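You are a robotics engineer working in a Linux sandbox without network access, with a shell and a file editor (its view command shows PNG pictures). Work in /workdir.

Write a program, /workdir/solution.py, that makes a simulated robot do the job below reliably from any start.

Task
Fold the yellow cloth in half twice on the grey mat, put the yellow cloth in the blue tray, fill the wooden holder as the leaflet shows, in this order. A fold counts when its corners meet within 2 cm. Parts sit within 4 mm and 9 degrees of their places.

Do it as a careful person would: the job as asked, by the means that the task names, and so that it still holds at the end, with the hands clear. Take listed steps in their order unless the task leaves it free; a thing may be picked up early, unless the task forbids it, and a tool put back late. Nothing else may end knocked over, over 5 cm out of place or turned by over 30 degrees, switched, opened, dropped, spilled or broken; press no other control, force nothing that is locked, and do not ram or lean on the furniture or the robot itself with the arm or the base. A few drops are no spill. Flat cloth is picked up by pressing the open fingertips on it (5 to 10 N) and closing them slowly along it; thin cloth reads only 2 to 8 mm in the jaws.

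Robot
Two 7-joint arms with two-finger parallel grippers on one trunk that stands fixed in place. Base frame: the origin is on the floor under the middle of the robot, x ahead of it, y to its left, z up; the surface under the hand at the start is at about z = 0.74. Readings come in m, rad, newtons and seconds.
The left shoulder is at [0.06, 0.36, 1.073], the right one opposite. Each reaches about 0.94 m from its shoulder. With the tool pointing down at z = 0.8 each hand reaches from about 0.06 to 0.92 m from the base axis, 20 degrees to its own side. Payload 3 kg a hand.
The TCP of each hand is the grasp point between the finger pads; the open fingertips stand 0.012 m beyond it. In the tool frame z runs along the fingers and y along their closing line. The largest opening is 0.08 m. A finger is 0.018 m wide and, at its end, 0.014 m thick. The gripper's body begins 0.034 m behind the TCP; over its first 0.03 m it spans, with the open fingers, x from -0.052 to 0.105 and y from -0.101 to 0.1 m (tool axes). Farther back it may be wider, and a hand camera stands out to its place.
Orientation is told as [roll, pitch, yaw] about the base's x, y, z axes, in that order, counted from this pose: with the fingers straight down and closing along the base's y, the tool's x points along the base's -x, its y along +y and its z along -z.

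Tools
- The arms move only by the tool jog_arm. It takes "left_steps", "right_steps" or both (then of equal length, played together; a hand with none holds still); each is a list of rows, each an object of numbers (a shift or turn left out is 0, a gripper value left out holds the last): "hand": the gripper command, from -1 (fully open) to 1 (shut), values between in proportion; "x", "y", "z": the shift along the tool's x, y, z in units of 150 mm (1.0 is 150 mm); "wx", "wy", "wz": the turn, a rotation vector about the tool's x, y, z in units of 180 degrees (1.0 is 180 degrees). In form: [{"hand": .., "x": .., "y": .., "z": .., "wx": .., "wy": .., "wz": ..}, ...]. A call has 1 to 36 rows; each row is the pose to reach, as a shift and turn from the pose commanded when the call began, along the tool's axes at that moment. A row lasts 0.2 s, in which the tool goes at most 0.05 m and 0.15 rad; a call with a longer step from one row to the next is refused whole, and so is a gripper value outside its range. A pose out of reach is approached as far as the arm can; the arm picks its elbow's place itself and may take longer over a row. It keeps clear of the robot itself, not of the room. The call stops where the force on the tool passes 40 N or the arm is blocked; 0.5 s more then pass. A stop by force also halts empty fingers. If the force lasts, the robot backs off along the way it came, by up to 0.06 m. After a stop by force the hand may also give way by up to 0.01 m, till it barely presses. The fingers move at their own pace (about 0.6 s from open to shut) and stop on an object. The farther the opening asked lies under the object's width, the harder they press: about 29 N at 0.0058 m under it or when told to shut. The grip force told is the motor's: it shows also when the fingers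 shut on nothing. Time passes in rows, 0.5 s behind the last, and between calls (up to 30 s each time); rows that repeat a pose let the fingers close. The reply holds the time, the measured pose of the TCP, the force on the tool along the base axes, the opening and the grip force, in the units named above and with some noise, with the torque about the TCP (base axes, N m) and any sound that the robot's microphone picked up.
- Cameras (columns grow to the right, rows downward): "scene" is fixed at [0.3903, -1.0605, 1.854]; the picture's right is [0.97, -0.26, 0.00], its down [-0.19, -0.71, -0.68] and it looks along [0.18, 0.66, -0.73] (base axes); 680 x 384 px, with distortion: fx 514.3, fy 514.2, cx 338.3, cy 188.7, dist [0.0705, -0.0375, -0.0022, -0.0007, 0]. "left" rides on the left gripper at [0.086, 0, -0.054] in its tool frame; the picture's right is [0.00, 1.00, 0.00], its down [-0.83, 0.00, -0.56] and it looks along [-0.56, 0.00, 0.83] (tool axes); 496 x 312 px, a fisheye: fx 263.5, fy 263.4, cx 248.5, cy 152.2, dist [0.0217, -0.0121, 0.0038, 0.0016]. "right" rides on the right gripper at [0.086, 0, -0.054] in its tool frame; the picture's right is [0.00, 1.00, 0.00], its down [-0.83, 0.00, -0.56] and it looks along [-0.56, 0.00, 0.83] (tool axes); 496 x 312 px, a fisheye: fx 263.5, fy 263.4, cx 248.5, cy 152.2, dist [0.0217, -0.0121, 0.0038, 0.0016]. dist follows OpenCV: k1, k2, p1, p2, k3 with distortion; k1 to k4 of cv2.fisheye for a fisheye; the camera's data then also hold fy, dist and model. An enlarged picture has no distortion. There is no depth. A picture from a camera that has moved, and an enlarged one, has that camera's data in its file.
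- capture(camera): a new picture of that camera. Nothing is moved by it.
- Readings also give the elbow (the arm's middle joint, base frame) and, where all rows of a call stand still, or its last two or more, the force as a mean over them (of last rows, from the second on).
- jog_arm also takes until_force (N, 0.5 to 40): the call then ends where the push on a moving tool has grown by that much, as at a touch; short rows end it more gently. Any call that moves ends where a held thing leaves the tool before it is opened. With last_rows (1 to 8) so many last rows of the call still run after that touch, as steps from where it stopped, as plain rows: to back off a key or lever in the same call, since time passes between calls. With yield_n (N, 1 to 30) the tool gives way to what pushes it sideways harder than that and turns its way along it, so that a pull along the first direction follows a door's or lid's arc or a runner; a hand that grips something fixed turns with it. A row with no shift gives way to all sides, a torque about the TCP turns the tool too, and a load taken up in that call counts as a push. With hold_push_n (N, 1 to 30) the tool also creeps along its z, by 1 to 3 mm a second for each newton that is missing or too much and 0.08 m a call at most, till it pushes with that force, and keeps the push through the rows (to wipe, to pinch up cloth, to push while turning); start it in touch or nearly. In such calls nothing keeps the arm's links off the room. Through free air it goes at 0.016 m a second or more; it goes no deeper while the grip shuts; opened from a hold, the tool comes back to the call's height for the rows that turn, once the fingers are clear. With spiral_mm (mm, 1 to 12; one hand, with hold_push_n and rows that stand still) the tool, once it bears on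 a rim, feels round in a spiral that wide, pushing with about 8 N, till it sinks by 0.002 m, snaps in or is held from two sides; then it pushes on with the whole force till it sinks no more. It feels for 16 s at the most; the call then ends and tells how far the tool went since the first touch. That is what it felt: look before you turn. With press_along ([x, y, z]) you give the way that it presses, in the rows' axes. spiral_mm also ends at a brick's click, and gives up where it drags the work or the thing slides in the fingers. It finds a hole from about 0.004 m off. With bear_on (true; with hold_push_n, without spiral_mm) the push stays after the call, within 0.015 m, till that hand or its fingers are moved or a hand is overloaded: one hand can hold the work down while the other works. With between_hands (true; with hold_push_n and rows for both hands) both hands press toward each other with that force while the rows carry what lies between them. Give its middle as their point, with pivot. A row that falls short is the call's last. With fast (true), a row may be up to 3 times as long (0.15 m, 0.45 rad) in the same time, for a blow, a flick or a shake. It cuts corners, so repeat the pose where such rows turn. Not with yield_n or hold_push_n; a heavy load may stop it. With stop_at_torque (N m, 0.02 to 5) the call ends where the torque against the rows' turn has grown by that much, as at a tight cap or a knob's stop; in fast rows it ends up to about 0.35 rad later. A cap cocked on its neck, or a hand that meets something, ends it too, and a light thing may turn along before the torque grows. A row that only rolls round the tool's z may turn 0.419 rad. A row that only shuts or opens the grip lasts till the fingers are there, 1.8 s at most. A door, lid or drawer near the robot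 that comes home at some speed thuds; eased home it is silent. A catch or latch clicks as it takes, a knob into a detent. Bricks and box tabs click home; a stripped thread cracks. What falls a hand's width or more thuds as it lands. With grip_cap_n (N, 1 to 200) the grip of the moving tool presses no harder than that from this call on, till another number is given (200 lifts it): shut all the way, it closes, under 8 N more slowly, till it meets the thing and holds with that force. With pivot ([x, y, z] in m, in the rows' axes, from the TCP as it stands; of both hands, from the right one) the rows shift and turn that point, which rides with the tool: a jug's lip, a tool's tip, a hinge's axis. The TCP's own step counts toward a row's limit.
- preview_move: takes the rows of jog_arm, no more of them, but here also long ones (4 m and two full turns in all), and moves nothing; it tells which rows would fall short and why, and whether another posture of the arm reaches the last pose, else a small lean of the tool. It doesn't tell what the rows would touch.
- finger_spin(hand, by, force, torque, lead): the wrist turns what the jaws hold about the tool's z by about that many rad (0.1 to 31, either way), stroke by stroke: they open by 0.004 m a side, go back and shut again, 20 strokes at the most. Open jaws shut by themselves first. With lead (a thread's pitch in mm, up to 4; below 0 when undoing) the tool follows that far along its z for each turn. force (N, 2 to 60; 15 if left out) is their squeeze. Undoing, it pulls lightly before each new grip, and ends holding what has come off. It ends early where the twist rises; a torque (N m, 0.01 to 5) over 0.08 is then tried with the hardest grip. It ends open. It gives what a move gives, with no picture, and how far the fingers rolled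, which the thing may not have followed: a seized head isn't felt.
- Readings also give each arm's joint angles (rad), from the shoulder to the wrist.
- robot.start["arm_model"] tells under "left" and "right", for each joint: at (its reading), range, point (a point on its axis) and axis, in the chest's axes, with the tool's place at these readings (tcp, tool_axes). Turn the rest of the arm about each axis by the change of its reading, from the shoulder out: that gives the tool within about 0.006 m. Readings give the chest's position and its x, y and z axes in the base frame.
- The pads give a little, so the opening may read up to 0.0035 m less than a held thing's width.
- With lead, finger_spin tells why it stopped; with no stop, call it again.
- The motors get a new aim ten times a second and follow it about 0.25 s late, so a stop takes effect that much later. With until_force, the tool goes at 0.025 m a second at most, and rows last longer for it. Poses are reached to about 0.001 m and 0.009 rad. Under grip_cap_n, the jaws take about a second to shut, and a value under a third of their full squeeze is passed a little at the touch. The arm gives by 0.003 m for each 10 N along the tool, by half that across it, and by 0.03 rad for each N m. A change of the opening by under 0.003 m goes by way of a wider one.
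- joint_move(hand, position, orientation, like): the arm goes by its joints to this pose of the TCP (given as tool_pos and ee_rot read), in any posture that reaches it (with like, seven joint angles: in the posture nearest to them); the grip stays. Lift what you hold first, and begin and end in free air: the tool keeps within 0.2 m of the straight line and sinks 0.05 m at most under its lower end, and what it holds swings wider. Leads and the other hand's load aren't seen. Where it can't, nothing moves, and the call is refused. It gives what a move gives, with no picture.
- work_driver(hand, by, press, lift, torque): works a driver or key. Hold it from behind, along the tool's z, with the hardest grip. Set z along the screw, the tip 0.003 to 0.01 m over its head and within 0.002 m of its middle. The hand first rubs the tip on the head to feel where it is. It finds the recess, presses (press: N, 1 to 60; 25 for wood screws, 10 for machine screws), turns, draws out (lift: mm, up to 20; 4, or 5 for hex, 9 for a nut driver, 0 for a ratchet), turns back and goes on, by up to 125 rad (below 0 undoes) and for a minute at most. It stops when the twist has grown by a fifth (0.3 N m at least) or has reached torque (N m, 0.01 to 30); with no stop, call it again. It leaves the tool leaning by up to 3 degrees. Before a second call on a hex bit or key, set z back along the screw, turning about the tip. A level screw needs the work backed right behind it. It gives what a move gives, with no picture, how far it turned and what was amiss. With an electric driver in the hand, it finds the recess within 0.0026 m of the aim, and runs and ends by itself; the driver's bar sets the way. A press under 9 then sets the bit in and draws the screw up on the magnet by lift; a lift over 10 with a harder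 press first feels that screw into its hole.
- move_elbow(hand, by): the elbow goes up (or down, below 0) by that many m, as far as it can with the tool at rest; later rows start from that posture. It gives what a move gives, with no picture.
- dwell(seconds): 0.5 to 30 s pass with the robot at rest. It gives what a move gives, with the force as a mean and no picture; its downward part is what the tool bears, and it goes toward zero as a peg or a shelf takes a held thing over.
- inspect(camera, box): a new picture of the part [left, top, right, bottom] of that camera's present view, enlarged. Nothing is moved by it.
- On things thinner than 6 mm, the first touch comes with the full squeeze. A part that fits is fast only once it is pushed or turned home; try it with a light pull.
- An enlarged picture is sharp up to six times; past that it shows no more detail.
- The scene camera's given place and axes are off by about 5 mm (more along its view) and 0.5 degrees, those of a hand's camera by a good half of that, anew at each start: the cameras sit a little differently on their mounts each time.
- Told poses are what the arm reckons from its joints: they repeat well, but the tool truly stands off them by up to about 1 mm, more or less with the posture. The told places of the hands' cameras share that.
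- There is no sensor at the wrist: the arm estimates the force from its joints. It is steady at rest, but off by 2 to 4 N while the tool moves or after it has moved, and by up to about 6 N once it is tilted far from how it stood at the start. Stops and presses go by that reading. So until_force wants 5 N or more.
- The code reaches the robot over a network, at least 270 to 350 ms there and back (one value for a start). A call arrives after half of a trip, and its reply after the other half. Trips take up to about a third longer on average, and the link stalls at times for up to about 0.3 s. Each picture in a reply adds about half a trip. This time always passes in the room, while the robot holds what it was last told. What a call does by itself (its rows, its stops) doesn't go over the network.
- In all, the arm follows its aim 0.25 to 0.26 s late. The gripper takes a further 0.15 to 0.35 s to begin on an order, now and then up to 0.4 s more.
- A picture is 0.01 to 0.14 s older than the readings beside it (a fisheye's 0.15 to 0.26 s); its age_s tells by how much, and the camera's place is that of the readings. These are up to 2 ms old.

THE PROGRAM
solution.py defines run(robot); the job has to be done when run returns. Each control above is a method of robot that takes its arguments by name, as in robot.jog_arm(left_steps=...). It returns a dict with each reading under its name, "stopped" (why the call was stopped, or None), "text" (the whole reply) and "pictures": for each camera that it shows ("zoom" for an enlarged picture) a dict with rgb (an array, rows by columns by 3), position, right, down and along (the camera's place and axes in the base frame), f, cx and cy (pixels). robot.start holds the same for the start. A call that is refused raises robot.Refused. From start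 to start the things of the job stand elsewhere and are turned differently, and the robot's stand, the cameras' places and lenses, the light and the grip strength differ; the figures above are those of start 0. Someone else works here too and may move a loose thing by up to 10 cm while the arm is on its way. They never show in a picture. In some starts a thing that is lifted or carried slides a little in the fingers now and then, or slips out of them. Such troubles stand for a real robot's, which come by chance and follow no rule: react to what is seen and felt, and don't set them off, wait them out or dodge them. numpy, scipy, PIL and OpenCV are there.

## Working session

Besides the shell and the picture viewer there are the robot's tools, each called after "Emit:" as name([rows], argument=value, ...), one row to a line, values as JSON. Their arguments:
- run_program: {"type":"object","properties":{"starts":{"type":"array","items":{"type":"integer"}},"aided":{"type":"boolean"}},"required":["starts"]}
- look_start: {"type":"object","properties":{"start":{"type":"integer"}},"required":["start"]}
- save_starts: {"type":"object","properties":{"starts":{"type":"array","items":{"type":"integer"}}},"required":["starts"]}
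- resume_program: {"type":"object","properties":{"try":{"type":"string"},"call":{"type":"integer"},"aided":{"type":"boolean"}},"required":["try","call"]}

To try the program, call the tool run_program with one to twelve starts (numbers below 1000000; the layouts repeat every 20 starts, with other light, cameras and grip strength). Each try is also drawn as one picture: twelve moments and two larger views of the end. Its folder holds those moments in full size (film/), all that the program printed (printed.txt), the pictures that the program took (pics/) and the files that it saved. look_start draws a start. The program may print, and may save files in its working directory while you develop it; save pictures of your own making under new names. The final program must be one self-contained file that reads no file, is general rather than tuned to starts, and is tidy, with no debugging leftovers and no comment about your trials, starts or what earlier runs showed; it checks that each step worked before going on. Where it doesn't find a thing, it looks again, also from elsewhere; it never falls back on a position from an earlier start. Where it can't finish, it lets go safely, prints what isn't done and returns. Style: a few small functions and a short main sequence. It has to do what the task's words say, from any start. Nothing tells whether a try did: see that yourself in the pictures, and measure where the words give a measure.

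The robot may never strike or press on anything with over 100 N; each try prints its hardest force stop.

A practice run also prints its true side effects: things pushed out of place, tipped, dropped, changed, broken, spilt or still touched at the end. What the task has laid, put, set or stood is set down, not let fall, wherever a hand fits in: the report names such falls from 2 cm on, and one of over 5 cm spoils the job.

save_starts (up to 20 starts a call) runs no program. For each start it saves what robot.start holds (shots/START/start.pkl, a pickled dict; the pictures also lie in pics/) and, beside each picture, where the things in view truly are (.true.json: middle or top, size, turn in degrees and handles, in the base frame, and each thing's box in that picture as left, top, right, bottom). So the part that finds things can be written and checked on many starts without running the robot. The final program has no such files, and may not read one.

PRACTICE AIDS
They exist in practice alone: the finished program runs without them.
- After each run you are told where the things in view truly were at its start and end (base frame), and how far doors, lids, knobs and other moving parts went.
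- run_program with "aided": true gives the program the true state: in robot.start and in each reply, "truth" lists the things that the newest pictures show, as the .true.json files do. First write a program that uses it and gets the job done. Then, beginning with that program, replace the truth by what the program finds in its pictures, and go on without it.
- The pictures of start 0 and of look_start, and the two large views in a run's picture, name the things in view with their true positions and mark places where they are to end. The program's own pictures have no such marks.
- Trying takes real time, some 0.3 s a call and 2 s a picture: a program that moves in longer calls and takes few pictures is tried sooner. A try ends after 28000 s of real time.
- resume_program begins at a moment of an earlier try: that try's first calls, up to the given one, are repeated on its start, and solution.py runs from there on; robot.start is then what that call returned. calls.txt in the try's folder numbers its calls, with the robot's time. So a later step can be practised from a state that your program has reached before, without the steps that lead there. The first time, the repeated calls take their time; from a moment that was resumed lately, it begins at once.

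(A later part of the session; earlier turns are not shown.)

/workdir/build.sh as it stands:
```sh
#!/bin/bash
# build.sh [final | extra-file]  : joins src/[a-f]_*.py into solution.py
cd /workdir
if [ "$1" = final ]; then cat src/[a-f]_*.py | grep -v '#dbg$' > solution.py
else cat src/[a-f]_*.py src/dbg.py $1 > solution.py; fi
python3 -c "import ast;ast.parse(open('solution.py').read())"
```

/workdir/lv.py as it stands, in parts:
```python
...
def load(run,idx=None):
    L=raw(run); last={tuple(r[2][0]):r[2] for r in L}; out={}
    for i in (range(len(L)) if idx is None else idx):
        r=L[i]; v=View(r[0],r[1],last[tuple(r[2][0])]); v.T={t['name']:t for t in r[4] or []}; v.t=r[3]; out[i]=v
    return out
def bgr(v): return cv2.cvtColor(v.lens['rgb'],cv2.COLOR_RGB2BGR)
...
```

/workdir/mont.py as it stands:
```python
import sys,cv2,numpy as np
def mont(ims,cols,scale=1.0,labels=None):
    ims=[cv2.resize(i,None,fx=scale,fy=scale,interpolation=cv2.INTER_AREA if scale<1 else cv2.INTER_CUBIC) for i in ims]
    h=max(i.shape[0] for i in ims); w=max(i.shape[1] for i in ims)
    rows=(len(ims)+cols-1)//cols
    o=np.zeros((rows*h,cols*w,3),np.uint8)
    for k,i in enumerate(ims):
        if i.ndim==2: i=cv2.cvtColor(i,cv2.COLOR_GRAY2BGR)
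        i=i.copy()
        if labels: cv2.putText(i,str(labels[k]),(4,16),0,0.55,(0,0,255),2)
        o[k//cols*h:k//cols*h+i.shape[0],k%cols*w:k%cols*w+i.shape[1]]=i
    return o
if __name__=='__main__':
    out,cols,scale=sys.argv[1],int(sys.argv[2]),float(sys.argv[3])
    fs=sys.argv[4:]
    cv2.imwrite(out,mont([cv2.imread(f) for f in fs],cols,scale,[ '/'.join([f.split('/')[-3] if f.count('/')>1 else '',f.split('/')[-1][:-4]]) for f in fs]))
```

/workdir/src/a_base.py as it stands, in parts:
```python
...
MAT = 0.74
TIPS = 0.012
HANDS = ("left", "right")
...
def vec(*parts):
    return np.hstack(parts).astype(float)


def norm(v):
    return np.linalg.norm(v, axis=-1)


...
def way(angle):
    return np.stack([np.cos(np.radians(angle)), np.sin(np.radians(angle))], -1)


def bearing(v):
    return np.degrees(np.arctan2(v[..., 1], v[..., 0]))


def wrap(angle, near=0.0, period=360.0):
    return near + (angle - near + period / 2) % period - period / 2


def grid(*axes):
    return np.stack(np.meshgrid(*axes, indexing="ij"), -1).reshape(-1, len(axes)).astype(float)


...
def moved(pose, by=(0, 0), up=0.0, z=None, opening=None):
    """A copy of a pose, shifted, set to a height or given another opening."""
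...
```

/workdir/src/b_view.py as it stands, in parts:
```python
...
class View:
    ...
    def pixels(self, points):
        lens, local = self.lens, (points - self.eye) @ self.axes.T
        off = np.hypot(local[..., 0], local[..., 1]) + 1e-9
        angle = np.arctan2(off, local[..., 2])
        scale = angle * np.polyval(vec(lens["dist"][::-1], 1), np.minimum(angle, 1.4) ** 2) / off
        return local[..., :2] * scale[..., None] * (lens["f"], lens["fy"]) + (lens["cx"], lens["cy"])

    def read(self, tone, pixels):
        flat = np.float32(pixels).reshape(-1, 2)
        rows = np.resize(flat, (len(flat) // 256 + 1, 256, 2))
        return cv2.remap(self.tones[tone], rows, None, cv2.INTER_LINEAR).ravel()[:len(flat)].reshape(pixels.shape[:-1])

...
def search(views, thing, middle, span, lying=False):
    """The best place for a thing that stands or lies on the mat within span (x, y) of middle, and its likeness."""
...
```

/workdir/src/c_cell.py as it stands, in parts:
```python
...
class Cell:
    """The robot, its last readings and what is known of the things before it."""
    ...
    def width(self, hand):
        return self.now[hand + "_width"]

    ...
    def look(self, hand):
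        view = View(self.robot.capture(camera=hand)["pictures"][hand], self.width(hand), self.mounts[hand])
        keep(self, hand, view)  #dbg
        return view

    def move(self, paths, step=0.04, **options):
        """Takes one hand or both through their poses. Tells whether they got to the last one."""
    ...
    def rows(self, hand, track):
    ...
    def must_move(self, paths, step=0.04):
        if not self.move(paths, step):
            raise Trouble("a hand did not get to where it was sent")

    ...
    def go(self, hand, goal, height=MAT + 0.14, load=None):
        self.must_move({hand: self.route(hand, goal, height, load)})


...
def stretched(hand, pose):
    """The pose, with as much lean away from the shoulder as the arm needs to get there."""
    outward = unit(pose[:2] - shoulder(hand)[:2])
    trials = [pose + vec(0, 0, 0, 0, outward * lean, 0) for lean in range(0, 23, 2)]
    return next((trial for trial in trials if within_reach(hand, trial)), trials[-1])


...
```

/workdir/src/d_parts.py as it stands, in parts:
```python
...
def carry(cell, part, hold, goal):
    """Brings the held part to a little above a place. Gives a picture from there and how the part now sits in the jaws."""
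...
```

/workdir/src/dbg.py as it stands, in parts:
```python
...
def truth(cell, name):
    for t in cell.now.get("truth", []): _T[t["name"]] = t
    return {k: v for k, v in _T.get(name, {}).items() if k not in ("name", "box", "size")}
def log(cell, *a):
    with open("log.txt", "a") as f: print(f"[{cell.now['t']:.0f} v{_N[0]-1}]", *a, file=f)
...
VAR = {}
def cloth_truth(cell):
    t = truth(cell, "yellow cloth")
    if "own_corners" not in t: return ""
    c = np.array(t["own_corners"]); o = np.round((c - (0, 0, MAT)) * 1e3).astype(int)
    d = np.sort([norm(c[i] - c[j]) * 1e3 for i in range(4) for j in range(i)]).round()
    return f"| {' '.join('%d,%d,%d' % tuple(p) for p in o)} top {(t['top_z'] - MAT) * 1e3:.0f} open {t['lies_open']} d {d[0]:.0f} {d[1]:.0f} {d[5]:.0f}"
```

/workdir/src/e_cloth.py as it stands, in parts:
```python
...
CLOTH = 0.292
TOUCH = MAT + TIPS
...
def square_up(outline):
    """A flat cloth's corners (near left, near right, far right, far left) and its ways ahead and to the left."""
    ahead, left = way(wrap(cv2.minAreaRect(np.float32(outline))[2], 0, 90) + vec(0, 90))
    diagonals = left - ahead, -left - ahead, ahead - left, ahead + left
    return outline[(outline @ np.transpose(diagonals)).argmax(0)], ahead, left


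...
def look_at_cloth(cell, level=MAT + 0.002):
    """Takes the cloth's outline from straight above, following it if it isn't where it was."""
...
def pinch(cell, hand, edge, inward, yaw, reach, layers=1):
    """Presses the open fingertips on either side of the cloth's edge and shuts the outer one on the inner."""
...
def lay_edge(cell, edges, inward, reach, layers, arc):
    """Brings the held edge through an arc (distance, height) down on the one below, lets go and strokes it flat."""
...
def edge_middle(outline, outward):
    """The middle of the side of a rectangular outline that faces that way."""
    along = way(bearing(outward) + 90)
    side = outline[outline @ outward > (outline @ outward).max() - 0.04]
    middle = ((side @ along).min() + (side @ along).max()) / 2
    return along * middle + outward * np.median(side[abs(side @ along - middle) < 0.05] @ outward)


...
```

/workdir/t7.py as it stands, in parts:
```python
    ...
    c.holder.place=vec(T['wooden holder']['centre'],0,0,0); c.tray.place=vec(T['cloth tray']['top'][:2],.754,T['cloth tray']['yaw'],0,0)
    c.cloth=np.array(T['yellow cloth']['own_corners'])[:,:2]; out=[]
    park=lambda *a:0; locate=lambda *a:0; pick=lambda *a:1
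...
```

```bash
cd /workdir; cat > lg.sh <<'E'
#!/bin/bash
# lg.sh run starts... : cloth part of the log
r=$1; shift
for s in "$@"; do echo "== $s"; grep -v "seen\|label\|plan \|gripped\|in hand\|set down\|edges\|over rim\|lowered\|SEATED" runs/${r}_start$s/log.txt | sed 's/np.int64//g;s/np.float64//g' | sed -E 's/([0-9]\.[0-9]{4})[0-9]+/\1/g' | cut -c1-${W:-170}; done
E
chmod +x lg.sh; ./lg.sh 018 2022 2024; grep -h VAR runs/018*/log.txt | cut -c1-100
```

```text
== 2022
[1 v-1] VAR {'lean': (16), 'inset': (0.04), 'reach': 0.03}
[23 v6] LOOK [0.2   0.235] 0.0305 | 789,141,5 832,84,1 676,83,1 699,249,2 top 59 open 0.34 d 72 127 212
[25 v7] LOOK [0.198 0.235] 0.0303 | 789,141,5 832,84,1 676,83,1 699,249,2 top 59 open 0.34 d 72 127 212
[34 v8] edge off 2.0816e-17 1.0
[42 v8] PINCH left 1 0.0025 0.753 | 789,141,5 832,84,1 676,83,1 713,211,15 top 59 open 0.33 d 72 104 175
[48 v10] edge off 0.0040 1.0
[56 v10] PINCH right 1 0.0029 0.754 | 784,151,1 858,90,16 690,87,26 699,247,30 top 66 open 0.33 d 97 116 224
[62 v11] span 0.2149 | 677,241,99 670,-37,88 693,-4,358 693,209,348 top 372 open 0.07 d 213 252 359
[68 v13] drawn -0.0140 | 635,246,1 629,-42,11 763,0,178 763,207,166 top 192 open 0.48 d 207 212 329
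[79 v14] LOOK [0.296 0.255] 0.071 | 636,246,1 629,-41,11 833,-22,2 833,214,2 top 30 open 0.81 d 200 205 333
[84 v15] edge off -0.0019 1.0
[92 v15] PINCH left 1 0.0028 0.7532 | 665,236,29 627,-35,11 832,-22,2 831,214,2 top 37 open 0.76 d 170 206 322
[95 v17] edge off -0.0019 1.0
[103 v17] PINCH right 1 0.0028 0.7533 | 665,236,30 650,-35,20 830,-23,2 831,214,2 top 37 open 0.72 d 170 181 308
[112 v20] drawn -0.0020 | 755,233,181 754,-31,171 614,-33,1 631,247,1 top 186 open 0.52 d 219 220 351
[112 v20] hem [array([0.634, 0.248]), array([ 0.6175, -0.0325])]
[118 v20] laid | 652,238,17 638,-25,7 614,-35,1 631,247,1 top 27 open 0.51 d 27 28 283
[123 v22] released | 640,242,18 627,-28,5 609,-35,1 632,252,1 top 22 open 0.51 d 20 21 288
[130 v24] stroked | 620,255,8 616,-28,3 606,-35,1 632,253,1 top 17 open 0.49 d 12 14 290
[135 v25] LOOK [0.311 0.153] 0.0429 | 620,255,8 616,-28,3 606,-35,1 632,253,1 top 17 open 0.49 d 12 14 290
[138 v26] edge off 2.0816e-17 1.0
[146 v26] PINCH left 2 0.0028 0.7536 | 637,237,47 616,-25,3 606,-32,1 655,231,12 top 49 open 0.45 d 12 40 275
[152 v27] laid | 614,-31,30 616,-25,3 606,-32,1 646,11,24 top 46 open 0.25 d 12 28 63
[156 v28] released | 610,-38,13 616,-25,3 606,-32,1 654,19,23 top 32 open 0.25 d 12 14 73
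[163 v29] stroked | 609,-38,14 616,-25,3 606,-32,1 647,12,24 top 30 open 0.25 d 12 15 64
[166 v30] LOOK [0.154 0.157] 0.0225 | 609,-38,14 616,-25,3 606,-32,1 647,12,24 top 30 open 0.25 d 12 15 64
[168 v31] edge off 0.0020 1.0
[177 v31] PINCH left 4 0.0046 0.7545 | 628,-18,50 630,-23,6 639,-29,11 640,28,32 top 50 open 0.22 d 12 42 61
[181 v32] lifted | 618,80,191 649,47,164 656,49,163 641,107,159 top 194 open 0.1 d 7 48 61
[194 v33] laid | 743,349,42 743,366,5 757,362,5 744,393,41 top 46 open 0.23 d 15 41 49
[198 v34] released | 741,335,19 742,364,5 757,362,5 755,375,45 top 45 open 0.25 d 15 32 50
[204 v35] stroked | 745,325,9 742,361,5 757,361,5 765,348,41 top 41 open 0.26 d 15 36 45
[208 v36] LOOK [0.155 0.159] 0.0218 | 745,325,9 742,361,5 757,361,5 765,348,41 top 41 open 0.26 d 15 36 45
== 2024
[1 v-1] VAR {'lean': (0), 'inset': (0.04), 'reach': 0.03}
[22 v6] LOOK [0.212 0.198] 0.0272 | 798,121,3 859,69,1 714,2,1 701,204,1 top 60 open 0.32 d 80 128 208
[62 v10] LOOK [0.195 0.198] 0.0249 | 798,121,3 859,69,1 714,2,1 701,204,1 top 60 open 0.32 d 80 128 208
[70 v11] edge off 0.0010 1.0
[78 v11] PINCH left 1 0.0029 0.7531 | 803,127,4 859,69,1 714,2,1 718,167,21 top 58 open 0.3 d 81 95 173
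[85 v13] edge off 0.0060 1.0
[93 v13] PINCH right 1 0.0023 0.755 | 799,157,3 863,75,10 746,37,14 703,200,36 top 62 open 0.32 d 104 110 205
[100 v14] span 0.2516 | 668,256,92 684,-4,83 694,-18,345 694,247,354 top 370 open 0.08 d 261 263 374
[106 v16] drawn -0.0005 | 626,275,9 616,-12,8 763,-14,168 764,243,175 top 189 open 0.52 d 217 218 357
[118 v17] LOOK [0.306 0.263] 0.0721 | 626,275,9 616,-12,8 851,-28,3 810,245,11 top 26 open 0.83 d 186 236 377
[123 v18] edge off -0.0049 1.0
[131 v18] PINCH left 1 0.0027 0.7529 | 638,259,31 615,-10,8 851,-28,3 807,245,11 top 31 open 0.79 d 171 237 358
[135 v20] edge off -0.0019 1.0
[143 v20] PINCH right 1 0.0025 0.7534 | 639,259,31 624,-2,19 848,-29,3 807,245,11 top 31 open 0.75 d 170 226 357
[152 v23] drawn 0.0069 | 751,248,182 744,-9,173 603,-28,1 612,253,10 top 183 open 0.57 d 221 223 362
[152 v23] hem [array([0.616, 0.257]), array([ 0.61  , -0.0235])]
[158 v23] laid | 632,235,27 619,-16,11 608,-27,1 616,253,10 top 27 open 0.49 d 18 29 280
[163 v25] released | 613,243,8 619,-19,10 606,-27,1 616,253,10 top 22 open 0.49 d 11 18 280
[170 v27] stroked | 572,253,-7 574,-17,1 600,-27,1 612,257,9 top 18 open 0.5 d 28 43 284
[175 v28] LOOK [0.309 0.16 ] 0.0448 | 572,253,-7 574,-17,1 600,-27,1 612,257,9 top 18 open 0.5 d 28 43 284
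[179 v29] edge off 2.0816e-17 1.0
[187 v29] PINCH left 2 0.0067 0.7533 | 600,252,1 574,-17,2 601,-27,1 619,238,29 top 37 open 0.47 d 29 37 279
[193 v30] laid | 574,17,39 575,-18,2 601,-27,1 623,19,25 top 39 open 0.27 d 28 51 65
[198 v31] released | 570,-22,26 575,-18,2 600,-27,1 612,-19,11 top 32 open 0.27 d 18 25 45
[204 v32] stroked | 571,-23,25 575,-18,2 601,-27,1 608,-21,9 top 25 open 0.27 d 12 24 40
[207 v33] LOOK [0.151 0.167] 0.0238 | 571,-23,25 575,-18,2 601,-27,1 608,-21,9 top 25 open 0.27 d 12 24 40
[210 v34] edge off 2.0816e-17 1.0
[219 v34] PINCH left 4 0.0063 0.7541 | 573,-11,40 595,-17,9 613,1,14 612,23,53 top 56 open 0.25 d 26 38 62
[223 v35] lifted | 581,63,185 620,58,164 624,84,165 613,107,200 top 204 open 0.11 d 26 43 61
[236 v36] laid | 712,347,34 734,361,5 747,364,12 748,385,52 top 55 open 0.24 d 15 39 55
[240 v37] released | 704,345,28 734,361,5 741,354,7 743,350,27 top 36 open 0.27 d 10 20 43
[247 v38] stroked | 704,323,11 734,361,5 740,352,5 741,328,13 top 25 open 0.28 d 11 25 49
[250 v39] LOOK [0.157 0.169] 0.0245 | 704,323,11 734,361,5 740,352,5 741,328,13 top 25 open 0.28 d 11 25 49
[1 v-1] VAR {'lean': np.int64(0), 'inset': np.float64(0.025), 'reach': 0.03}
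[1 v-1] VAR {'lean': np.int64(16), 'inset': np.float64(0.04), 'reach': 0.03}
[1 v-1] VAR {'lean': np.int64(0), 'inset': np.float64(0.04), 'reach': 0.03}
[1 v-1] VAR {'lean': np.int64(16), 'inset': np.float64(0.04), 'reach': 0.03}
[1 v-1] VAR {'lean': np.int64(16), 'inset': np.float64(0.025), 'reach': 0.03}
[1 v-1] VAR {'lean': np.int64(0), 'inset': np.float64(0.025), 'reach': 0.03}
[1 v-1] VAR {'lean': np.int64(16), 'inset': np.float64(0.04), 'reach': 0.03}
[1 v-1] VAR {'lean': np.int64(16), 'inset': np.float64(0.025), 'reach': 0.03}
```

```bash
cd /workdir && cat > cv.py <<'E'
"""cv.py cols run/start:idx,... : crops; top views are rectified, side views are cropped round the jaws"""
from lv import *
ims=[];lab=[]
for a in sys.argv[2:]:
    run,idx=a.split(':'); run=run.replace('/','_start')
    if not idx[0].isdigit():
        import re
        key,_,off=idx.partition('+')
        idx=','.join(str(int(re.search(r' v(-?\d+)',l)[1])+int(off or 0)) for l in open(f'runs/{run}/log.txt') if re.search(key,l))
    for i,v in load(run,[int(k) for k in idx.split(',')]).items():
        t=v.T.get('yellow cloth')
        if v.tcp[2]>1.0 and t:
            m=np.array(t['centre']); h=max(.115,abs(np.array(t['own_corners'])-m)[:,:2].max()+.03); s=np.linspace(h,-h,240)
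            im=cv2.remap(bgr(v),v.pixels(grid(m[0]+s,m[1]+s,[MAT+.004]).reshape(240,240,3)).astype(np.float32),None,1)
        else: im=cv2.resize(bgr(v)[0:290,103:393],(240,240),interpolation=cv2.INTER_AREA)
        ims.append(im); lab.append(f'{run[-4:]} v{i}')
cv2.imwrite('v/a.png',mont(ims,int(sys.argv[1]),1,lab))
E
python3 cv.py 6 018/2022:14,16,18,21,23,25,27,28,29,30,32,33,34,35,36 018/2024:28,30,31,33,35,36,37,38,39
```

```text
(no output)
```

View /workdir/v/a.png

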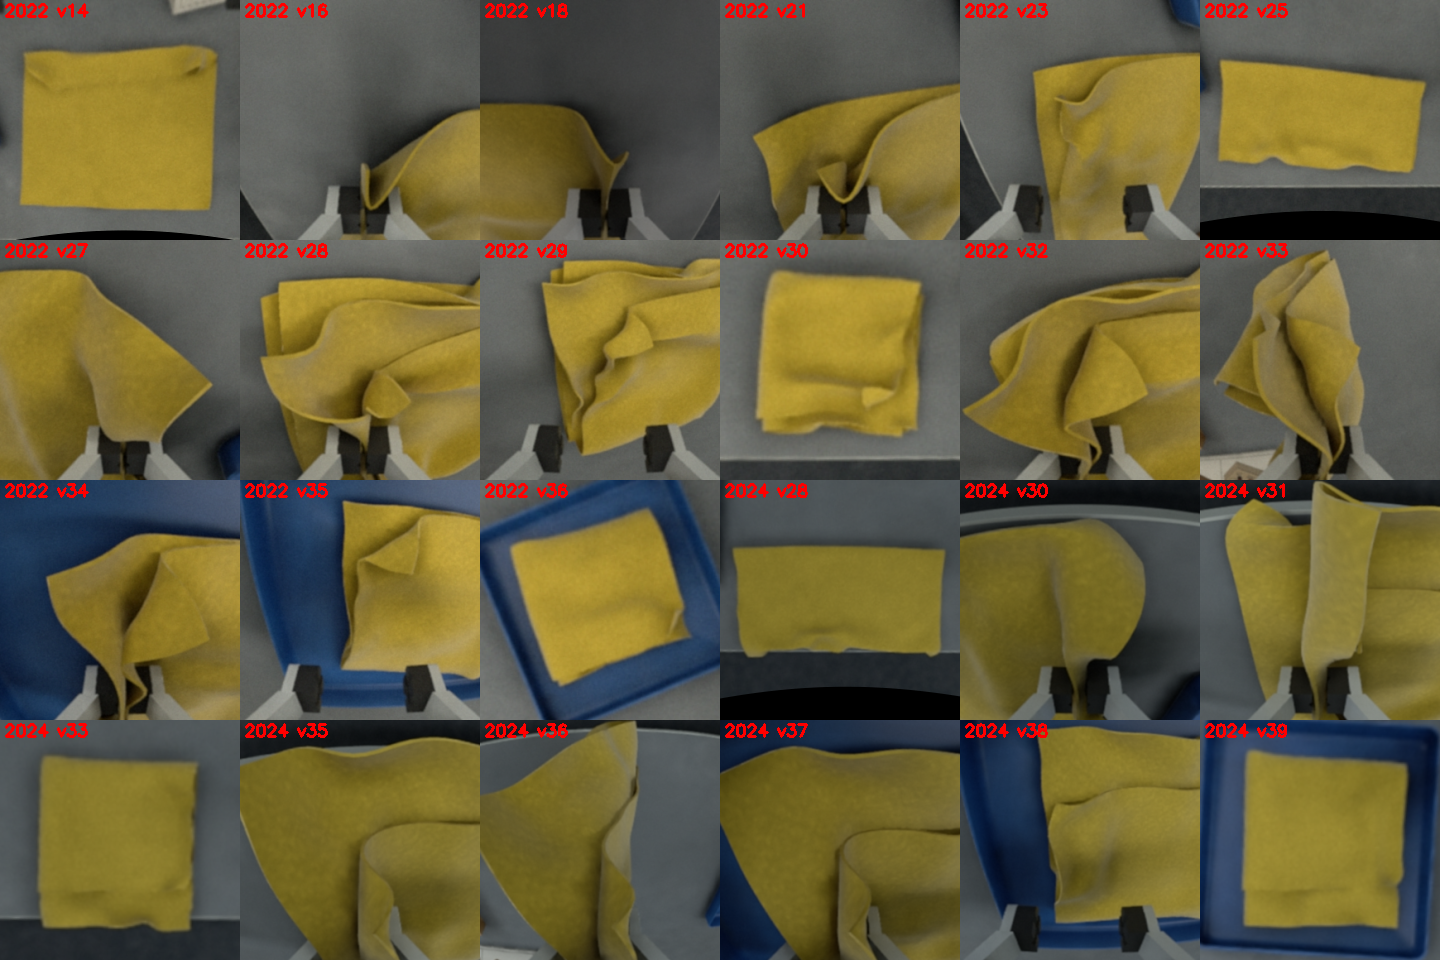

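```bash
cd /workdir && W=135 ./lg.sh 018 2027 2033 2039 | grep -v "edge off\|LOOK\|span\|lifted\|drawn" | grep -v "open 0.3.*d [6-9]"; W=135 ./lg.sh 018 2030 | tail -14;  W=135 ./lg.sh 018 2020 2036 | grep -v "VAR\|LOOK"; python3 cv.py 6 018/2027:25,30,36 018/2033:29,34,40 018/2039:30,35,41 018/2030:LOOK 018/2030:PINCH+1 "018/2020:edge.off"
```

```text
== 2027
[1 v-1] VAR {'lean': (16), 'inset': (0.04), 'reach': 0.03}
[39 v8] PINCH left 1 0.0026 0.754 | 720,129,4 766,77,1 625,44,1 632,172,21 top 59 open 0.27 d 69 99 165
[92 v15] PINCH left 1 0.0023 0.7533 | 592,268,26 591,-14,13 793,-10,8 783,269,4 top 34 open 0.81 d 192 202 344
[103 v17] PINCH right 1 0.0026 0.7533 | 592,268,25 610,-15,17 794,-10,8 783,269,4 top 34 open 0.77 d 184 192 344
[112 v20] hem [array([0.5755, 0.2735]), array([ 0.568 , -0.0085])]
[118 v20] laid | 591,274,14 591,-3,8 565,-9,5 576,271,8 top 23 open 0.51 d 16 27 284
[122 v22] released | 571,278,10 576,-3,5 565,-9,4 573,272,5 top 18 open 0.51 d 8 13 287
[129 v24] stroked | 566,281,4 561,-5,3 558,-10,1 572,272,1 top 17 open 0.48 d 6 11 291
[145 v26] PINCH left 2 0.0055 0.7538 | 570,279,22 562,-2,3 559,-8,1 580,269,14 top 37 open 0.45 d 7 16 288
[151 v27] laid | 554,44,39 562,-2,3 559,-8,1 572,43,28 top 43 open 0.26 d 7 21 65
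[155 v28] released | 548,-5,23 562,-2,3 559,-8,1 567,14,22 top 31 open 0.26 d 7 25 31
[162 v29] stroked | 547,-5,23 562,-2,3 559,-8,1 566,11,20 top 31 open 0.26 d 7 22 28
[176 v31] PINCH left 4 0.0035 0.7546 | 565,1,32 589,14,14 591,8,11 570,49,42 top 48 open 0.23 d 7 33 56
[194 v33] laid | 754,408,44 782,405,5 775,403,9 785,435,40 top 47 open 0.24 d 8 41 48
[198 v34] released | 746,408,39 782,404,5 771,403,7 769,414,31 top 39 open 0.26 d 11 25 50
[204 v35] stroked | 742,400,38 782,404,5 768,404,7 764,401,31 top 38 open 0.27 d 14 23 52
== 2033
[1 v-1] VAR {'lean': (0), 'inset': (0.025), 'reach': 0.03}
[131 v18] PINCH left 1 0.0025 0.7535 | 604,193,18 609,-88,14 788,-79,12 773,193,2 top 32 open 0.76 d 170 179 328
[143 v20] PINCH right 1 0.0025 0.7535 | 604,193,18 629,-91,19 791,-80,10 773,193,2 top 32 open 0.74 d 163 170 331
[152 v23] hem [array([0.571, 0.2  ]), array([ 0.5665, -0.085 ])]
[158 v23] laid | 592,199,8 586,-81,9 561,-86,1 570,200,1 top 22 open 0.52 d 23 27 287
[163 v25] released | 584,201,7 577,-83,6 560,-86,1 570,200,1 top 22 open 0.52 d 15 18 288
[170 v27] stroked | 575,203,3 567,-84,3 558,-86,1 569,202,1 top 16 open 0.5 d 6 9 290
[187 v29] PINCH left 2 0.005 0.7538 | 581,197,19 568,-82,3 559,-85,1 589,196,8 top 36 open 0.46 d 10 14 283
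[194 v30] laid | 545,-36,32 569,-82,3 559,-85,1 578,-29,9 top 33 open 0.25 d 11 41 60
[198 v31] released | 542,-86,16 569,-82,3 559,-85,1 576,-65,32 top 33 open 0.26 d 11 23 43
[204 v32] stroked | 542,-87,14 569,-82,3 559,-85,1 573,-76,27 top 32 open 0.27 d 11 21 35
[220 v34] PINCH left 4 0.004 0.7549 | 565,-79,35 597,-63,18 586,-75,14 575,-33,40 top 47 open 0.23 d 17 30 51
[237 v36] laid | 700,295,33 731,322,7 719,312,5 700,335,41 top 55 open 0.22 d 16 38 49
[241 v37] released | 701,286,6 729,317,7 716,309,5 710,313,41 top 41 open 0.25 d 15 27 45
[248 v38] stroked | 698,284,6 729,316,7 716,308,5 719,303,38 top 38 open 0.26 d 15 30 45
== 2039
[1 v-1] VAR {'lean': (16), 'inset': (0.025), 'reach': 0.03}
[82 v15] PINCH left 1 0.003 0.7535 | 673,146,1 726,101,1 581,62,1 597,213,22 top 59 open 0.29 d 70 103 172
[135 v22] PINCH left 1 0.0025 0.7535 | 542,270,9 509,-10,10 775,-4,13 767,247,17 top 29 open 0.84 d 226 251 364
[147 v24] PINCH right 1 0.0027 0.7534 | 542,270,9 537,-14,18 775,-4,14 767,247,17 top 31 open 0.82 d 226 238 360
[156 v27] hem [array([0.521, 0.257]), array([ 0.5165, -0.0235])]
[162 v27] laid | 560,260,4 547,-18,8 516,-24,1 522,255,10 top 21 open 0.5 d 32 39 287
[166 v29] released | 537,264,7 537,-17,4 515,-25,1 522,255,10 top 18 open 0.51 d 18 24 290
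[173 v31] stroked | 491,260,2 516,-16,4 513,-26,1 517,260,7 top 17 open 0.49 d 11 26 287
[190 v33] PINCH left 2 0.0067 0.7558 | 503,256,27 516,-16,4 513,-26,1 534,252,14 top 38 open 0.46 d 11 34 283
[196 v34] laid | 507,9,46 516,-17,3 513,-26,1 536,31,21 top 46 open 0.26 d 10 44 65
[200 v35] released | 501,-19,23 516,-17,3 513,-26,1 529,-4,25 top 31 open 0.26 d 10 25 36
[206 v36] stroked | 501,-19,21 516,-17,3 513,-26,1 526,-13,18 top 30 open 0.26 d 10 18 26
[220 v38] PINCH left 4 0.0065 0.755 | 500,10,47 531,-9,18 540,-13,7 532,42,34 top 47 open 0.22 d 15 47 62
[237 v40] laid | 528,367,44 554,362,5 559,370,6 559,391,45 top 51 open 0.21 d 9 39 50
[241 v41] released | 526,355,12 552,363,5 558,370,5 557,369,42 top 43 open 0.25 d 9 28 45
[247 v42] stroked | 523,334,10 548,359,5 555,367,5 557,320,23 top 45 open 0.26 d 11 36 50
[103 v16] drawn 0.0414 | 368,233,-39 367,-53,-39 508,-38,191 509,201,168 top 191 open 0.52 d 240 252 382
[106 v18] drawn -0.0515 | 476,237,1 472,-50,11 557,-39,233 569,201,209 top 233 open 0.37 d 231 238 370
[118 v19] LOOK [0.306 0.196] 0.0573 | 477,238,1 472,-50,11 621,-57,11 643,215,5 top 30 open 0.67 d 149 168 328
[123 v20] edge off -0.0009 1.0
[130 v20] PINCH left 1 0.0026 0.7531 | 507,238,19 471,-48,11 621,-57,11 642,215,5 top 32 open 0.63 d 138 150 316
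[135 v22] edge off -0.0039 1.0
[141 v22] STOP stopped in row 6 (right hand): the arm was blocked (arm near the other arm); the commanded pose is now the measured one
[142 v22] PINCH right 1 0.0074 0.7538 | 507,238,19 495,-49,22 617,-56,10 642,215,5 top 35 open 0.61 d 123 138 314
[152 v23] SHORT {'left': array([  0.57  ,   0.2088,   0.92  , -90.    ,   0.    ,   0.    ,   0.    ]), 'right': array([ 0.57  , -0.028
[152 v25] drawn 0.0744 | 567,237,169 411,250,11 392,219,-84 376,245,0 top 181 open 0.24 d 37 89 308
[155 v27] drawn 0.0159 | 568,238,244 537,240,23 403,234,1 507,235,1 top 257 open 0.18 d 38 104 294
[157 v29] drawn -0.0005 | 569,238,259 547,247,37 412,230,1 527,230,4 top 272 open 0.16 d 42 115 302
[157 v29] hem [array([0.4205, 0.233 ]), array([0.4775, 0.125 ])]
[157 v29] TROUBLE the hem does not lie straight
== 2020
[92 v14] edge off 0.0040 1.0
[100 v14] PINCH left 1 0.0043 0.7549 | 652,120,1 682,60,1 520,56,1 579,214,2 top 51 open 0.24 d 67 119 185
[106 v16] edge off -0.025 0.0
[106 v16] TROUBLE the cloth's edge is not where it was
== 2036
[69 v11] edge off 2.0816e-17 1.0
[78 v11] PINCH left 1 0.0028 0.7545 | 604,8,1 661,-28,1 534,-109,1 521,42,23 top 52 open 0.27 d 67 92 158
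[85 v13] edge off -0.025 0.0
[85 v13] TROUBLE the cloth's edge is not where it wasTraceback (most recent call last):
  File "/workdir/cv.py", line 10, in <module>
    for i,v in load(run,[int(k) for k in idx.split(',')]).items():
               ~~~~^^^^^^^^^^^^^^^^^^^^^^^^^^^^^^^^^^^^^^
  File "/workdir/lv.py", line 16, in load
    r=L[i]; v=View(r[0],r[1],last[tuple(r[2][0])]); v.T={t['name']:t for t in r[4] or []}; v.t=r[3]; out[i]=v
      ~^^^
IndexError: list index out of range
```

View /workdir/v/a.png

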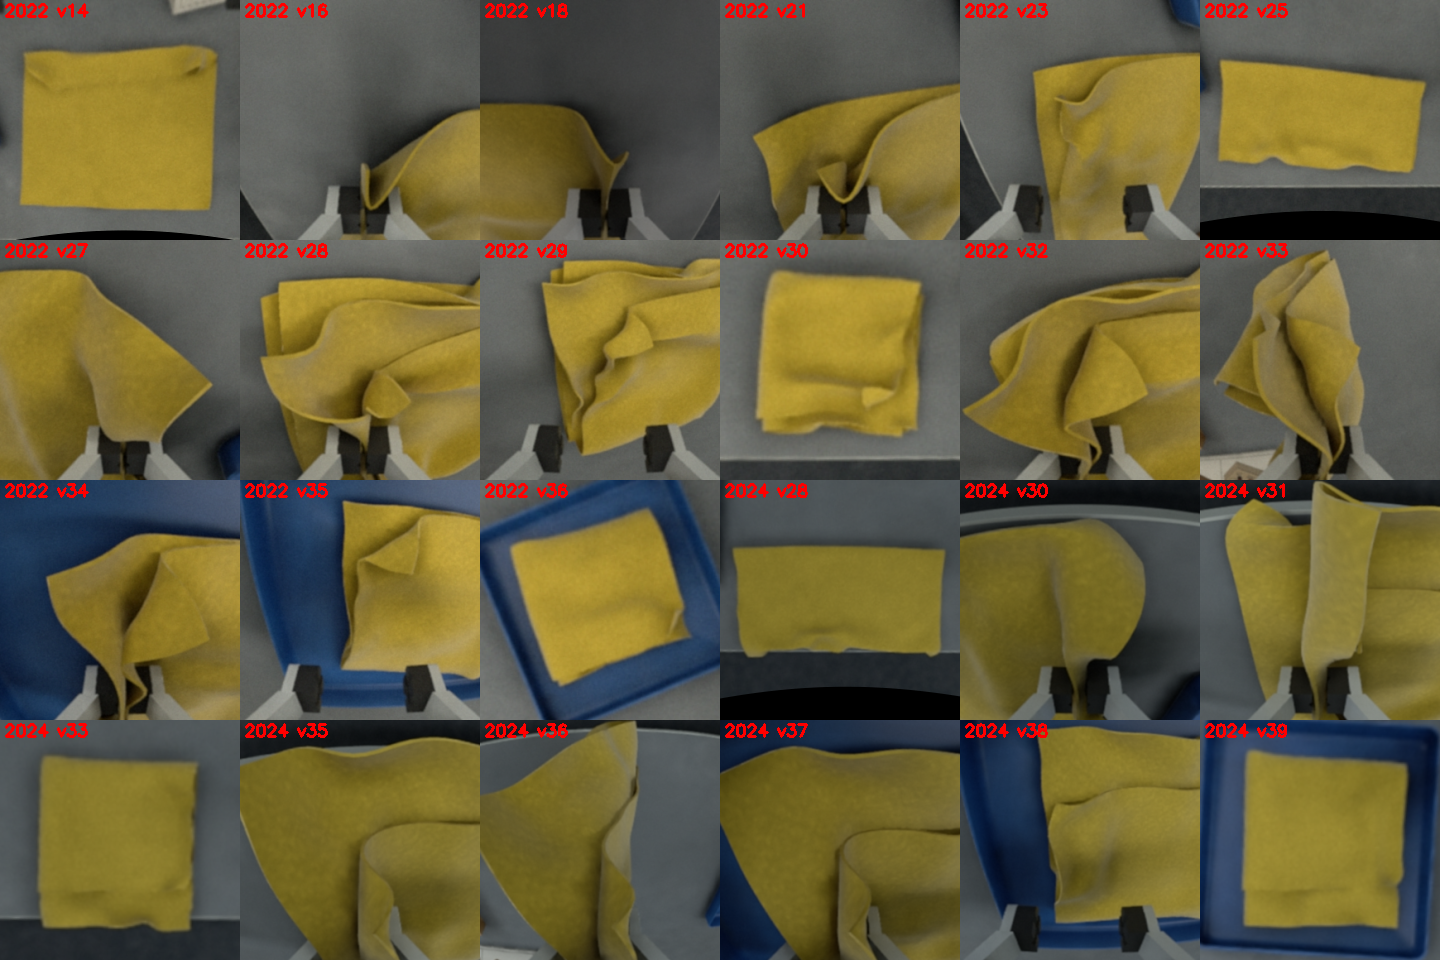

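```bash
cd /workdir
awk '$0 ~ /1[23][0-9]\./' runs/018_start2027/calls.txt | cut -c1-100 | head -12; awk '$0 ~ /16[0-9]\./' runs/018_start2027/calls.txt | cut -c1-100 | head
cat > rs.py <<'E'
"""rs.py run time experiment.py 'dict(...)' : builds a resume experiment with the cell's knowledge taken from that run's log"""
import sys,re,os
run,t,exp,var=sys.argv[1:5]; P={}
for l in open(f'/workdir/runs/{run}/log.txt'):
    m=re.match(r'\[(\d+) ',l)
    if not m or int(m[1])>float(t): continue
    if '] edges' in l: e=l.split('edges ')[1].split(' ',2); E=(float(e[0]),float(e[1]),eval(e[2].replace('array','')))
    m=re.search(r'seen (.*?) \[(.*?)\] ([\d.]+)',l)
    if m and float(m[3])>.27: P[m[1]]=[float(x) for x in m[2].split()]+[0]
open('/tmp/x.py','w').write(f'''
VAR.update({var})
def resumed(robot):
    cell = Cell(robot); log(cell, "VAR", VAR)
    cell.front, cell.right_end, offs = {E}
    for hand, o in zip(HANDS, offs): cell.mounts[hand][2] = vec(o)
    for thing in cell.things: thing.place = vec({P}[thing.name])
    cell.cloth = vec(truth(cell, "yellow cloth")["centre"][:2])[None]; cell.lane = cell.cloth[0, 1]
    return cell
'''+open(exp).read())
os.system('/workdir/build.sh /tmp/x.py')
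E
cat > x2.py <<'E'
def press(cell, hand, spot, yaw, opening=0.0, force=6):
    pose = vec(spot, TOUCH + 0.04, yaw, 0, 0, opening)
    cell.move({hand: [moved(cell.pose(hand), z=max(cell.pose(hand)[2], pose[2])), pose, moved(pose, z=TOUCH + 0.02)]})
    cell.move({hand: [moved(pose, z=TOUCH - 0.006)]}, 0.004, until_force=force)
    z = cell.pose(hand)[2]
    cell.move({hand: [pose]})
    log(cell, "pressed", z, cloth_truth(cell))

def fold2(cell):
    corners, ahead, left = square_up(cell.cloth)
    start, goal = (edge_middle(cell.cloth, side * left) - ahead * (0.073 - VAR["inset2"]) for side in (1, -1))
    length, reach = norm(start - goal), VAR["reach2"]
    pinch(cell, "left", start, -left, 0, reach, 2)
    cell.folds, cell.cloth = 2, cell.cloth[(cell.cloth - goal) @ left < length / 2]
    lay_edge(cell, {"left": goal}, left, reach, 4, [(length - 0.05, 0.05), (length - 0.09, 0.09), (length / 2, VAR["high"])])

def push_out(cell):
    corners, ahead, left = square_up(cell.cloth)
    far, near = edge_middle(cell.cloth, ahead), edge_middle(cell.cloth, -ahead)
    by = near[0] - (cell.front - VAR["over"])
    pose = vec(far + ahead * 0.025, TOUCH + 0.0015, bearing(ahead), 0, 0, 0.08)
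    cell.go("left", moved(pose, up=0.02))
    end = vec(far[0] + 0.009 - by, far[1], pose[2], 0, 0, 0, 0.08)
    cell.move({"left": [pose, end]}, 0.006)
    cell.move({"left": [moved(end, (0.01, 0)), moved(end, (0.01, 0), 0.05)]}, 0.02)
    log(cell, "pushed", by, cloth_truth(cell))

def clamp(cell):
    corners, ahead, left = square_up(cell.cloth)
    near = edge_middle(cell.cloth, -ahead)
    lean = VAR["tilt"]; s, c = np.sin(np.radians(lean)), np.cos(np.radians(lean))
    def at(x, z, opening):
        return vec(cell.front + x - TIPS * s + opening / 2 * c, near[1], MAT + z + TIPS * c + opening / 2 * s, -90, lean, 0, opening)
    cell.must_move({"left": [moved(at(-0.05, -0.025, 0.07), z=0.9), at(-0.05, -0.025, 0.07)]})
    cell.look("left")
    cell.move({"left": [at(-0.005, -0.025, 0.07)]}, 0.01)
    cell.look("left")
    cell.move({"left": [at(-0.005, -0.002, 0.07)]}, 0.005)
    cell.look("left")
    cell.move({"left": [at(-0.005, -0.002, 0)] * 3}, 0.003)
    cell.look("left")
    log(cell, "CLAMP", cell.width("left"), cloth_truth(cell))
    start = cell.pose("left"); start[4] = 0
    drop = 0.135
    cell.move({"left": [moved(start, (a * drop, 0), z=TOUCH + h) for a, h in ((0.3, 0.7 * drop), (0.8, drop), (0.8, drop + 0.05))]}, 0.015)
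    log(cell, "lifted", cloth_truth(cell)); cell.look("left")
    yaw = wrap(cell.tray.place[3], 0, 90); inward = way(yaw)
    fold = cell.tray.place[:2] + inward * (CLOTH / 4 + 0.008)
    arc = (0.01, drop + 0.05, 0), (0.01, drop + 0.013, 0), (-0.05, drop - 0.021, 0), (-0.8 * drop, 0.4 * drop + 0.004, 10), (-drop, 0.012, 12)
    cell.move({"left": [stretched("left", vec(fold + inward * a, TOUCH + h, yaw - 90, inward * k, 0)) for a, h, k in arc]}, 0.012)
    log(cell, "laid", cloth_truth(cell)); cell.look("left")
    p = cell.pose("left")
    cell.move({"left": [moved(p, -inward * 0.006, 0.004, opening=0.03)] * 3 + [moved(p, -inward * 0.006, 0.05, opening=0.03)]}, 0.006)
    log(cell, "released", cloth_truth(cell)); cell.look("left")
    cell.cloth = cell.tray.place[None, :2]

def run(robot):
    cell = resumed(robot)
    if VAR.get("preview"):
        for x, y, lean in grid([.36, .42, .57], [-.1, .1], [45, 60, 75]):
            p = vec(x, y, .75, -90, lean, 0, .08)
            r = robot.preview_move(left_steps=cell.rows("left", [moved(p, (-.05, 0), z=.9), moved(p, (-.05, 0), z=.735), p]))
            log(cell, "preview", x, y, lean, r["text"][-230:].replace("\n", " "))
    look_at_cloth(cell)
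    if VAR.get("crease"):
        corners, ahead, left = square_up(cell.cloth); far = edge_middle(cell.cloth, ahead)
        for k in (0.115, 0.04, -0.04, -0.115): press(cell, "left", far + left * k - ahead * 0.008, bearing(ahead), 0.024)
        look_at_cloth(cell)
    fold2(cell); look_at_cloth(cell)
    if "tilt" in VAR:
        push_out(cell); look_at_cloth(cell)
        clamp(cell); look_at_cloth(cell)
E
python3 rs.py 018_start2027 135 x2.py 'dict(lean=16,inset2=.04,reach2=.03,high=.12,crease=1,over=.025,tilt=55,preview=1)'
```

```text
63 120.7 s jog_arm
64 122.1 s jog_arm
65 122.4 s capture
66 122.8 s capture
67 129.0 s jog_arm
68 134.0 s jog_arm
69 134.3 s capture
70 136.9 s jog_arm
71 137.2 s capture
72 138.6 s jog_arm
82 161.8 s jog_arm
83 164.6 s jog_arm
84 164.9 s capture
85 167.5 s jog_arm
86 167.8 s capture
87 169.3 s jog_arm
```

Emit:
resume_program(try="018_start2027", call=69, aided=true)

```text
start 2027: the program ran to its end; ended at 253 s after 74 calls; force stops 0; side effects: none; picture: runs/019_start2027/film.png
truly, at the start (base frame, m): yellow cloth middle [0.714, 0.106, 0.758], its own corners [[0.72, 0.129, 0.743], [0.766, 0.077, 0.741], [0.625, 0.044, 0.741], [0.611, 0.206, 0.742]], 29% lying open; grey mat top [0.88, 0.045, 0.74], turned -90.0 degrees; cloth tray top [0.828, 0.415, 0.744], turned -122.0 degrees; finger cot jar middle [0.589, -0.444, 0.769], turned 74.0 degrees; cleaner bottle middle [0.813, -0.14, 0.79], turned 68.0 degrees; oil bottle middle [0.731, -0.444, 0.787], turned 56.0 degrees; dusting brush middle [0.674, -0.264, 0.787], turned -123.0 degrees; deburring stone middle [0.719, -0.153, 0.777], turned -35.0 degrees; blue tray middle [0.828, 0.415, 0.754], turned -122.0 degrees; wooden holder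 middle [0.805, -0.285, 0.754], turned -90.0 degrees
truly, at the end (base frame, m): yellow cloth middle [0.828, 0.422, 0.75], its own corners [[0.735, 0.389, 0.761], [0.752, 0.399, 0.745], [0.753, 0.392, 0.748], [0.75, 0.392, 0.761]], 26% lying open; grey mat top [0.88, 0.045, 0.74], turned -90.0 degrees; cloth tray top [0.828, 0.415, 0.744], turned -122.0 degrees; finger cot jar middle [0.589, -0.444, 0.769], turned 74.0 degrees; cleaner bottle middle [0.813, -0.14, 0.79], turned 68.0 degrees; oil bottle middle [0.731, -0.444, 0.787], turned 56.0 degrees; dusting brush middle [0.674, -0.264, 0.787], turned -123.0 degrees; deburring stone middle [0.719, -0.153, 0.777], turned -35.0 degrees; blue tray middle [0.828, 0.415, 0.754], turned -122.0 degrees; wooden holder middle [0.805, -0.285, 0.754], turned -90.0 degrees
```

```bash
cd /workdir; W=290 ./lg.sh 019 2027
```

```text
== 2027
[136 v-1] VAR {'lean': 16, 'inset2': 0.04, 'reach2': 0.03, 'high': 0.12, 'crease': 1, 'over': 0.025, 'tilt': 55, 'preview': 1}
[136 v-1] preview 0.36 -0.1 45.0 left hand would fall short: row 2 (row 2: the arm would meet the robot's body; short by 0.006 m and 0.0 rad; another posture of the arm reaches the last pose)
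[136 v-1] preview 0.36 -0.1 60.0 left hand would fall short: row 2 (row 2: the arm would meet the robot's body; short by 0.041 m and 0.0 rad; another posture of the arm reaches the last pose)
[136 v-1] preview 0.36 -0.1 75.0 left hand would fall short: row 2 (row 2: the arm would meet the robot's body; short by 0.015 m and 0.0 rad; another posture of the arm reaches the last pose)
[136 v-1] preview 0.36 0.1 45.0 left hand would fall short: row 2 (row 2: the arm would meet the robot's body; short by 0.006 m and 0.0 rad; another posture of the arm reaches the last pose)
[136 v-1] preview 0.36 0.1 60.0 left hand would fall short: row 2 (row 2: the arm would meet the robot's body; short by 0.041 m and 0.0 rad; another posture of the arm reaches the last pose)
[136 v-1] preview 0.36 0.1 75.0 left hand would fall short: row 2 (row 2: the arm would meet the robot's body; short by 0.015 m and 0.0 rad; another posture of the arm reaches the last pose)
[136 v-1] preview 0.42 -0.1 45.0 every row is in reach
[136 v-1] preview 0.42 -0.1 60.0 every row is in reach
[136 v-1] preview 0.42 -0.1 75.0 every row is in reach
[136 v-1] preview 0.42 0.1 45.0 every row is in reach
[136 v-1] preview 0.42 0.1 60.0 every row is in reach
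[136 v-1] preview 0.42 0.1 75.0 every row is in reach
[136 v-1] preview 0.57 -0.1 45.0 every row is in reach
[136 v-1] preview 0.57 -0.1 60.0 every row is in reach
[136 v-1] preview 0.57 -0.1 75.0 every row is in reach
[136 v-1] preview 0.57 0.1 45.0 every row is in reach
[136 v-1] preview 0.57 0.1 60.0 every row is in reach
[136 v-1] preview 0.57 0.1 75.0 every row is in reach
[143 v0] LOOK [0.308 0.146] 0.0419 | 566,281,4 561,-5,3 558,-10,1 572,272,1 top 17 open 0.48 d 6 11 291
[150 v0] pressed 0.7551 | 567,282,4 561,-5,3 558,-10,1 572,272,1 top 18 open 0.48 d 6 12 292
[154 v0] pressed 0.7546 | 566,282,3 561,-5,3 558,-10,1 572,272,1 top 17 open 0.48 d 6 12 292
[160 v0] pressed 0.7549 | 566,282,3 561,-5,3 558,-10,1 572,272,1 top 17 open 0.48 d 6 12 292
[164 v0] pressed 0.7552 | 566,282,3 561,-5,3 558,-10,1 572,272,1 top 17 open 0.48 d 6 12 292
[168 v1] LOOK [0.306 0.146] 0.042 | 566,282,3 561,-5,3 558,-10,1 572,272,1 top 17 open 0.48 d 6 12 292
[170 v2] edge off 0.0020 1.0
[178 v2] PINCH left 2 0.0029 0.7538 | 564,266,37 561,-3,3 558,-9,1 575,256,24 top 44 open 0.47 d 7 20 277
[184 v3] laid | 557,24,36 561,-5,3 558,-10,1 569,17,20 top 37 open 0.25 d 6 21 49
[189 v4] released | 556,-15,22 561,-5,3 558,-10,1 568,6,20 top 27 open 0.26 d 6 21 27
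[195 v5] stroked | 550,-19,20 561,-5,3 558,-10,1 562,-11,16 top 25 open 0.25 d 6 14 25
[198 v6] LOOK [0.154 0.165] 0.0223 | 550,-19,20 561,-5,3 558,-10,1 562,-11,16 top 25 open 0.25 d 6 14 25
[207 v6] pushed 0.0462 | 508,-23,15 526,-9,1 523,-15,-1 524,-15,14 top 26 open 0.26 d 7 14 27
[210 v7] LOOK [0.167 0.154] 0.0225 | 508,-23,15 526,-9,1 523,-15,-1 524,-15,14 top 26 open 0.26 d 7 14 27
[224 v11] CLAMP 0.009 | 518,-25,14 523,-9,1 521,-15,-1 520,-14,14 top 24 open 0.26 d 7 11 21
[229 v11] lifted | 635,-19,197 603,-2,180 599,-9,178 656,4,180 top 209 open 0.08 d 8 35 58
[242 v12] laid | 751,384,36 752,402,11 756,391,14 763,395,38 top 41 open 0.24 d 12 16 31
[246 v13] released | 735,389,21 752,399,5 753,392,8 750,392,21 top 29 open 0.26 d 8 13 25
[253 v15] LOOK [0.156 0.166] 0.0224 | 735,389,21 752,399,5 753,392,8 750,392,21 top 29 open 0.26 d 8 13 25
```

```bash
cd /workdir && python3 cv.py 6 019/2027:1,3,4,5,6,7,8,10,11,12,13,15
```

```text
(no output)
```

View /workdir/v/a.png

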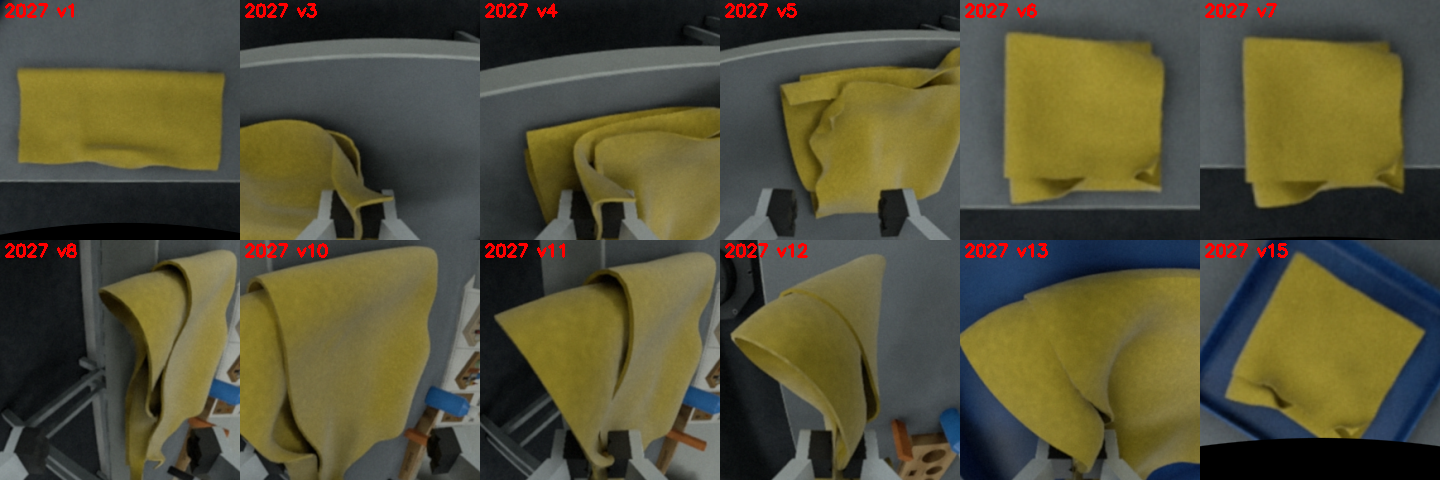

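```bash
cd /workdir
ls runs/018_start2030/film; python3 mont.py v/a.png 2 1 $(ls runs/018_start2030/film/*.png | tail -5 | head -2)
```

```text
00_0s.png
01_14s.png
02_31s.png
03_47s.png
04_61s.png
05_74s.png
06_82s.png
07_95s.png
08_109s.png
09_124s.png
10_142s.png
11_159s.png
```

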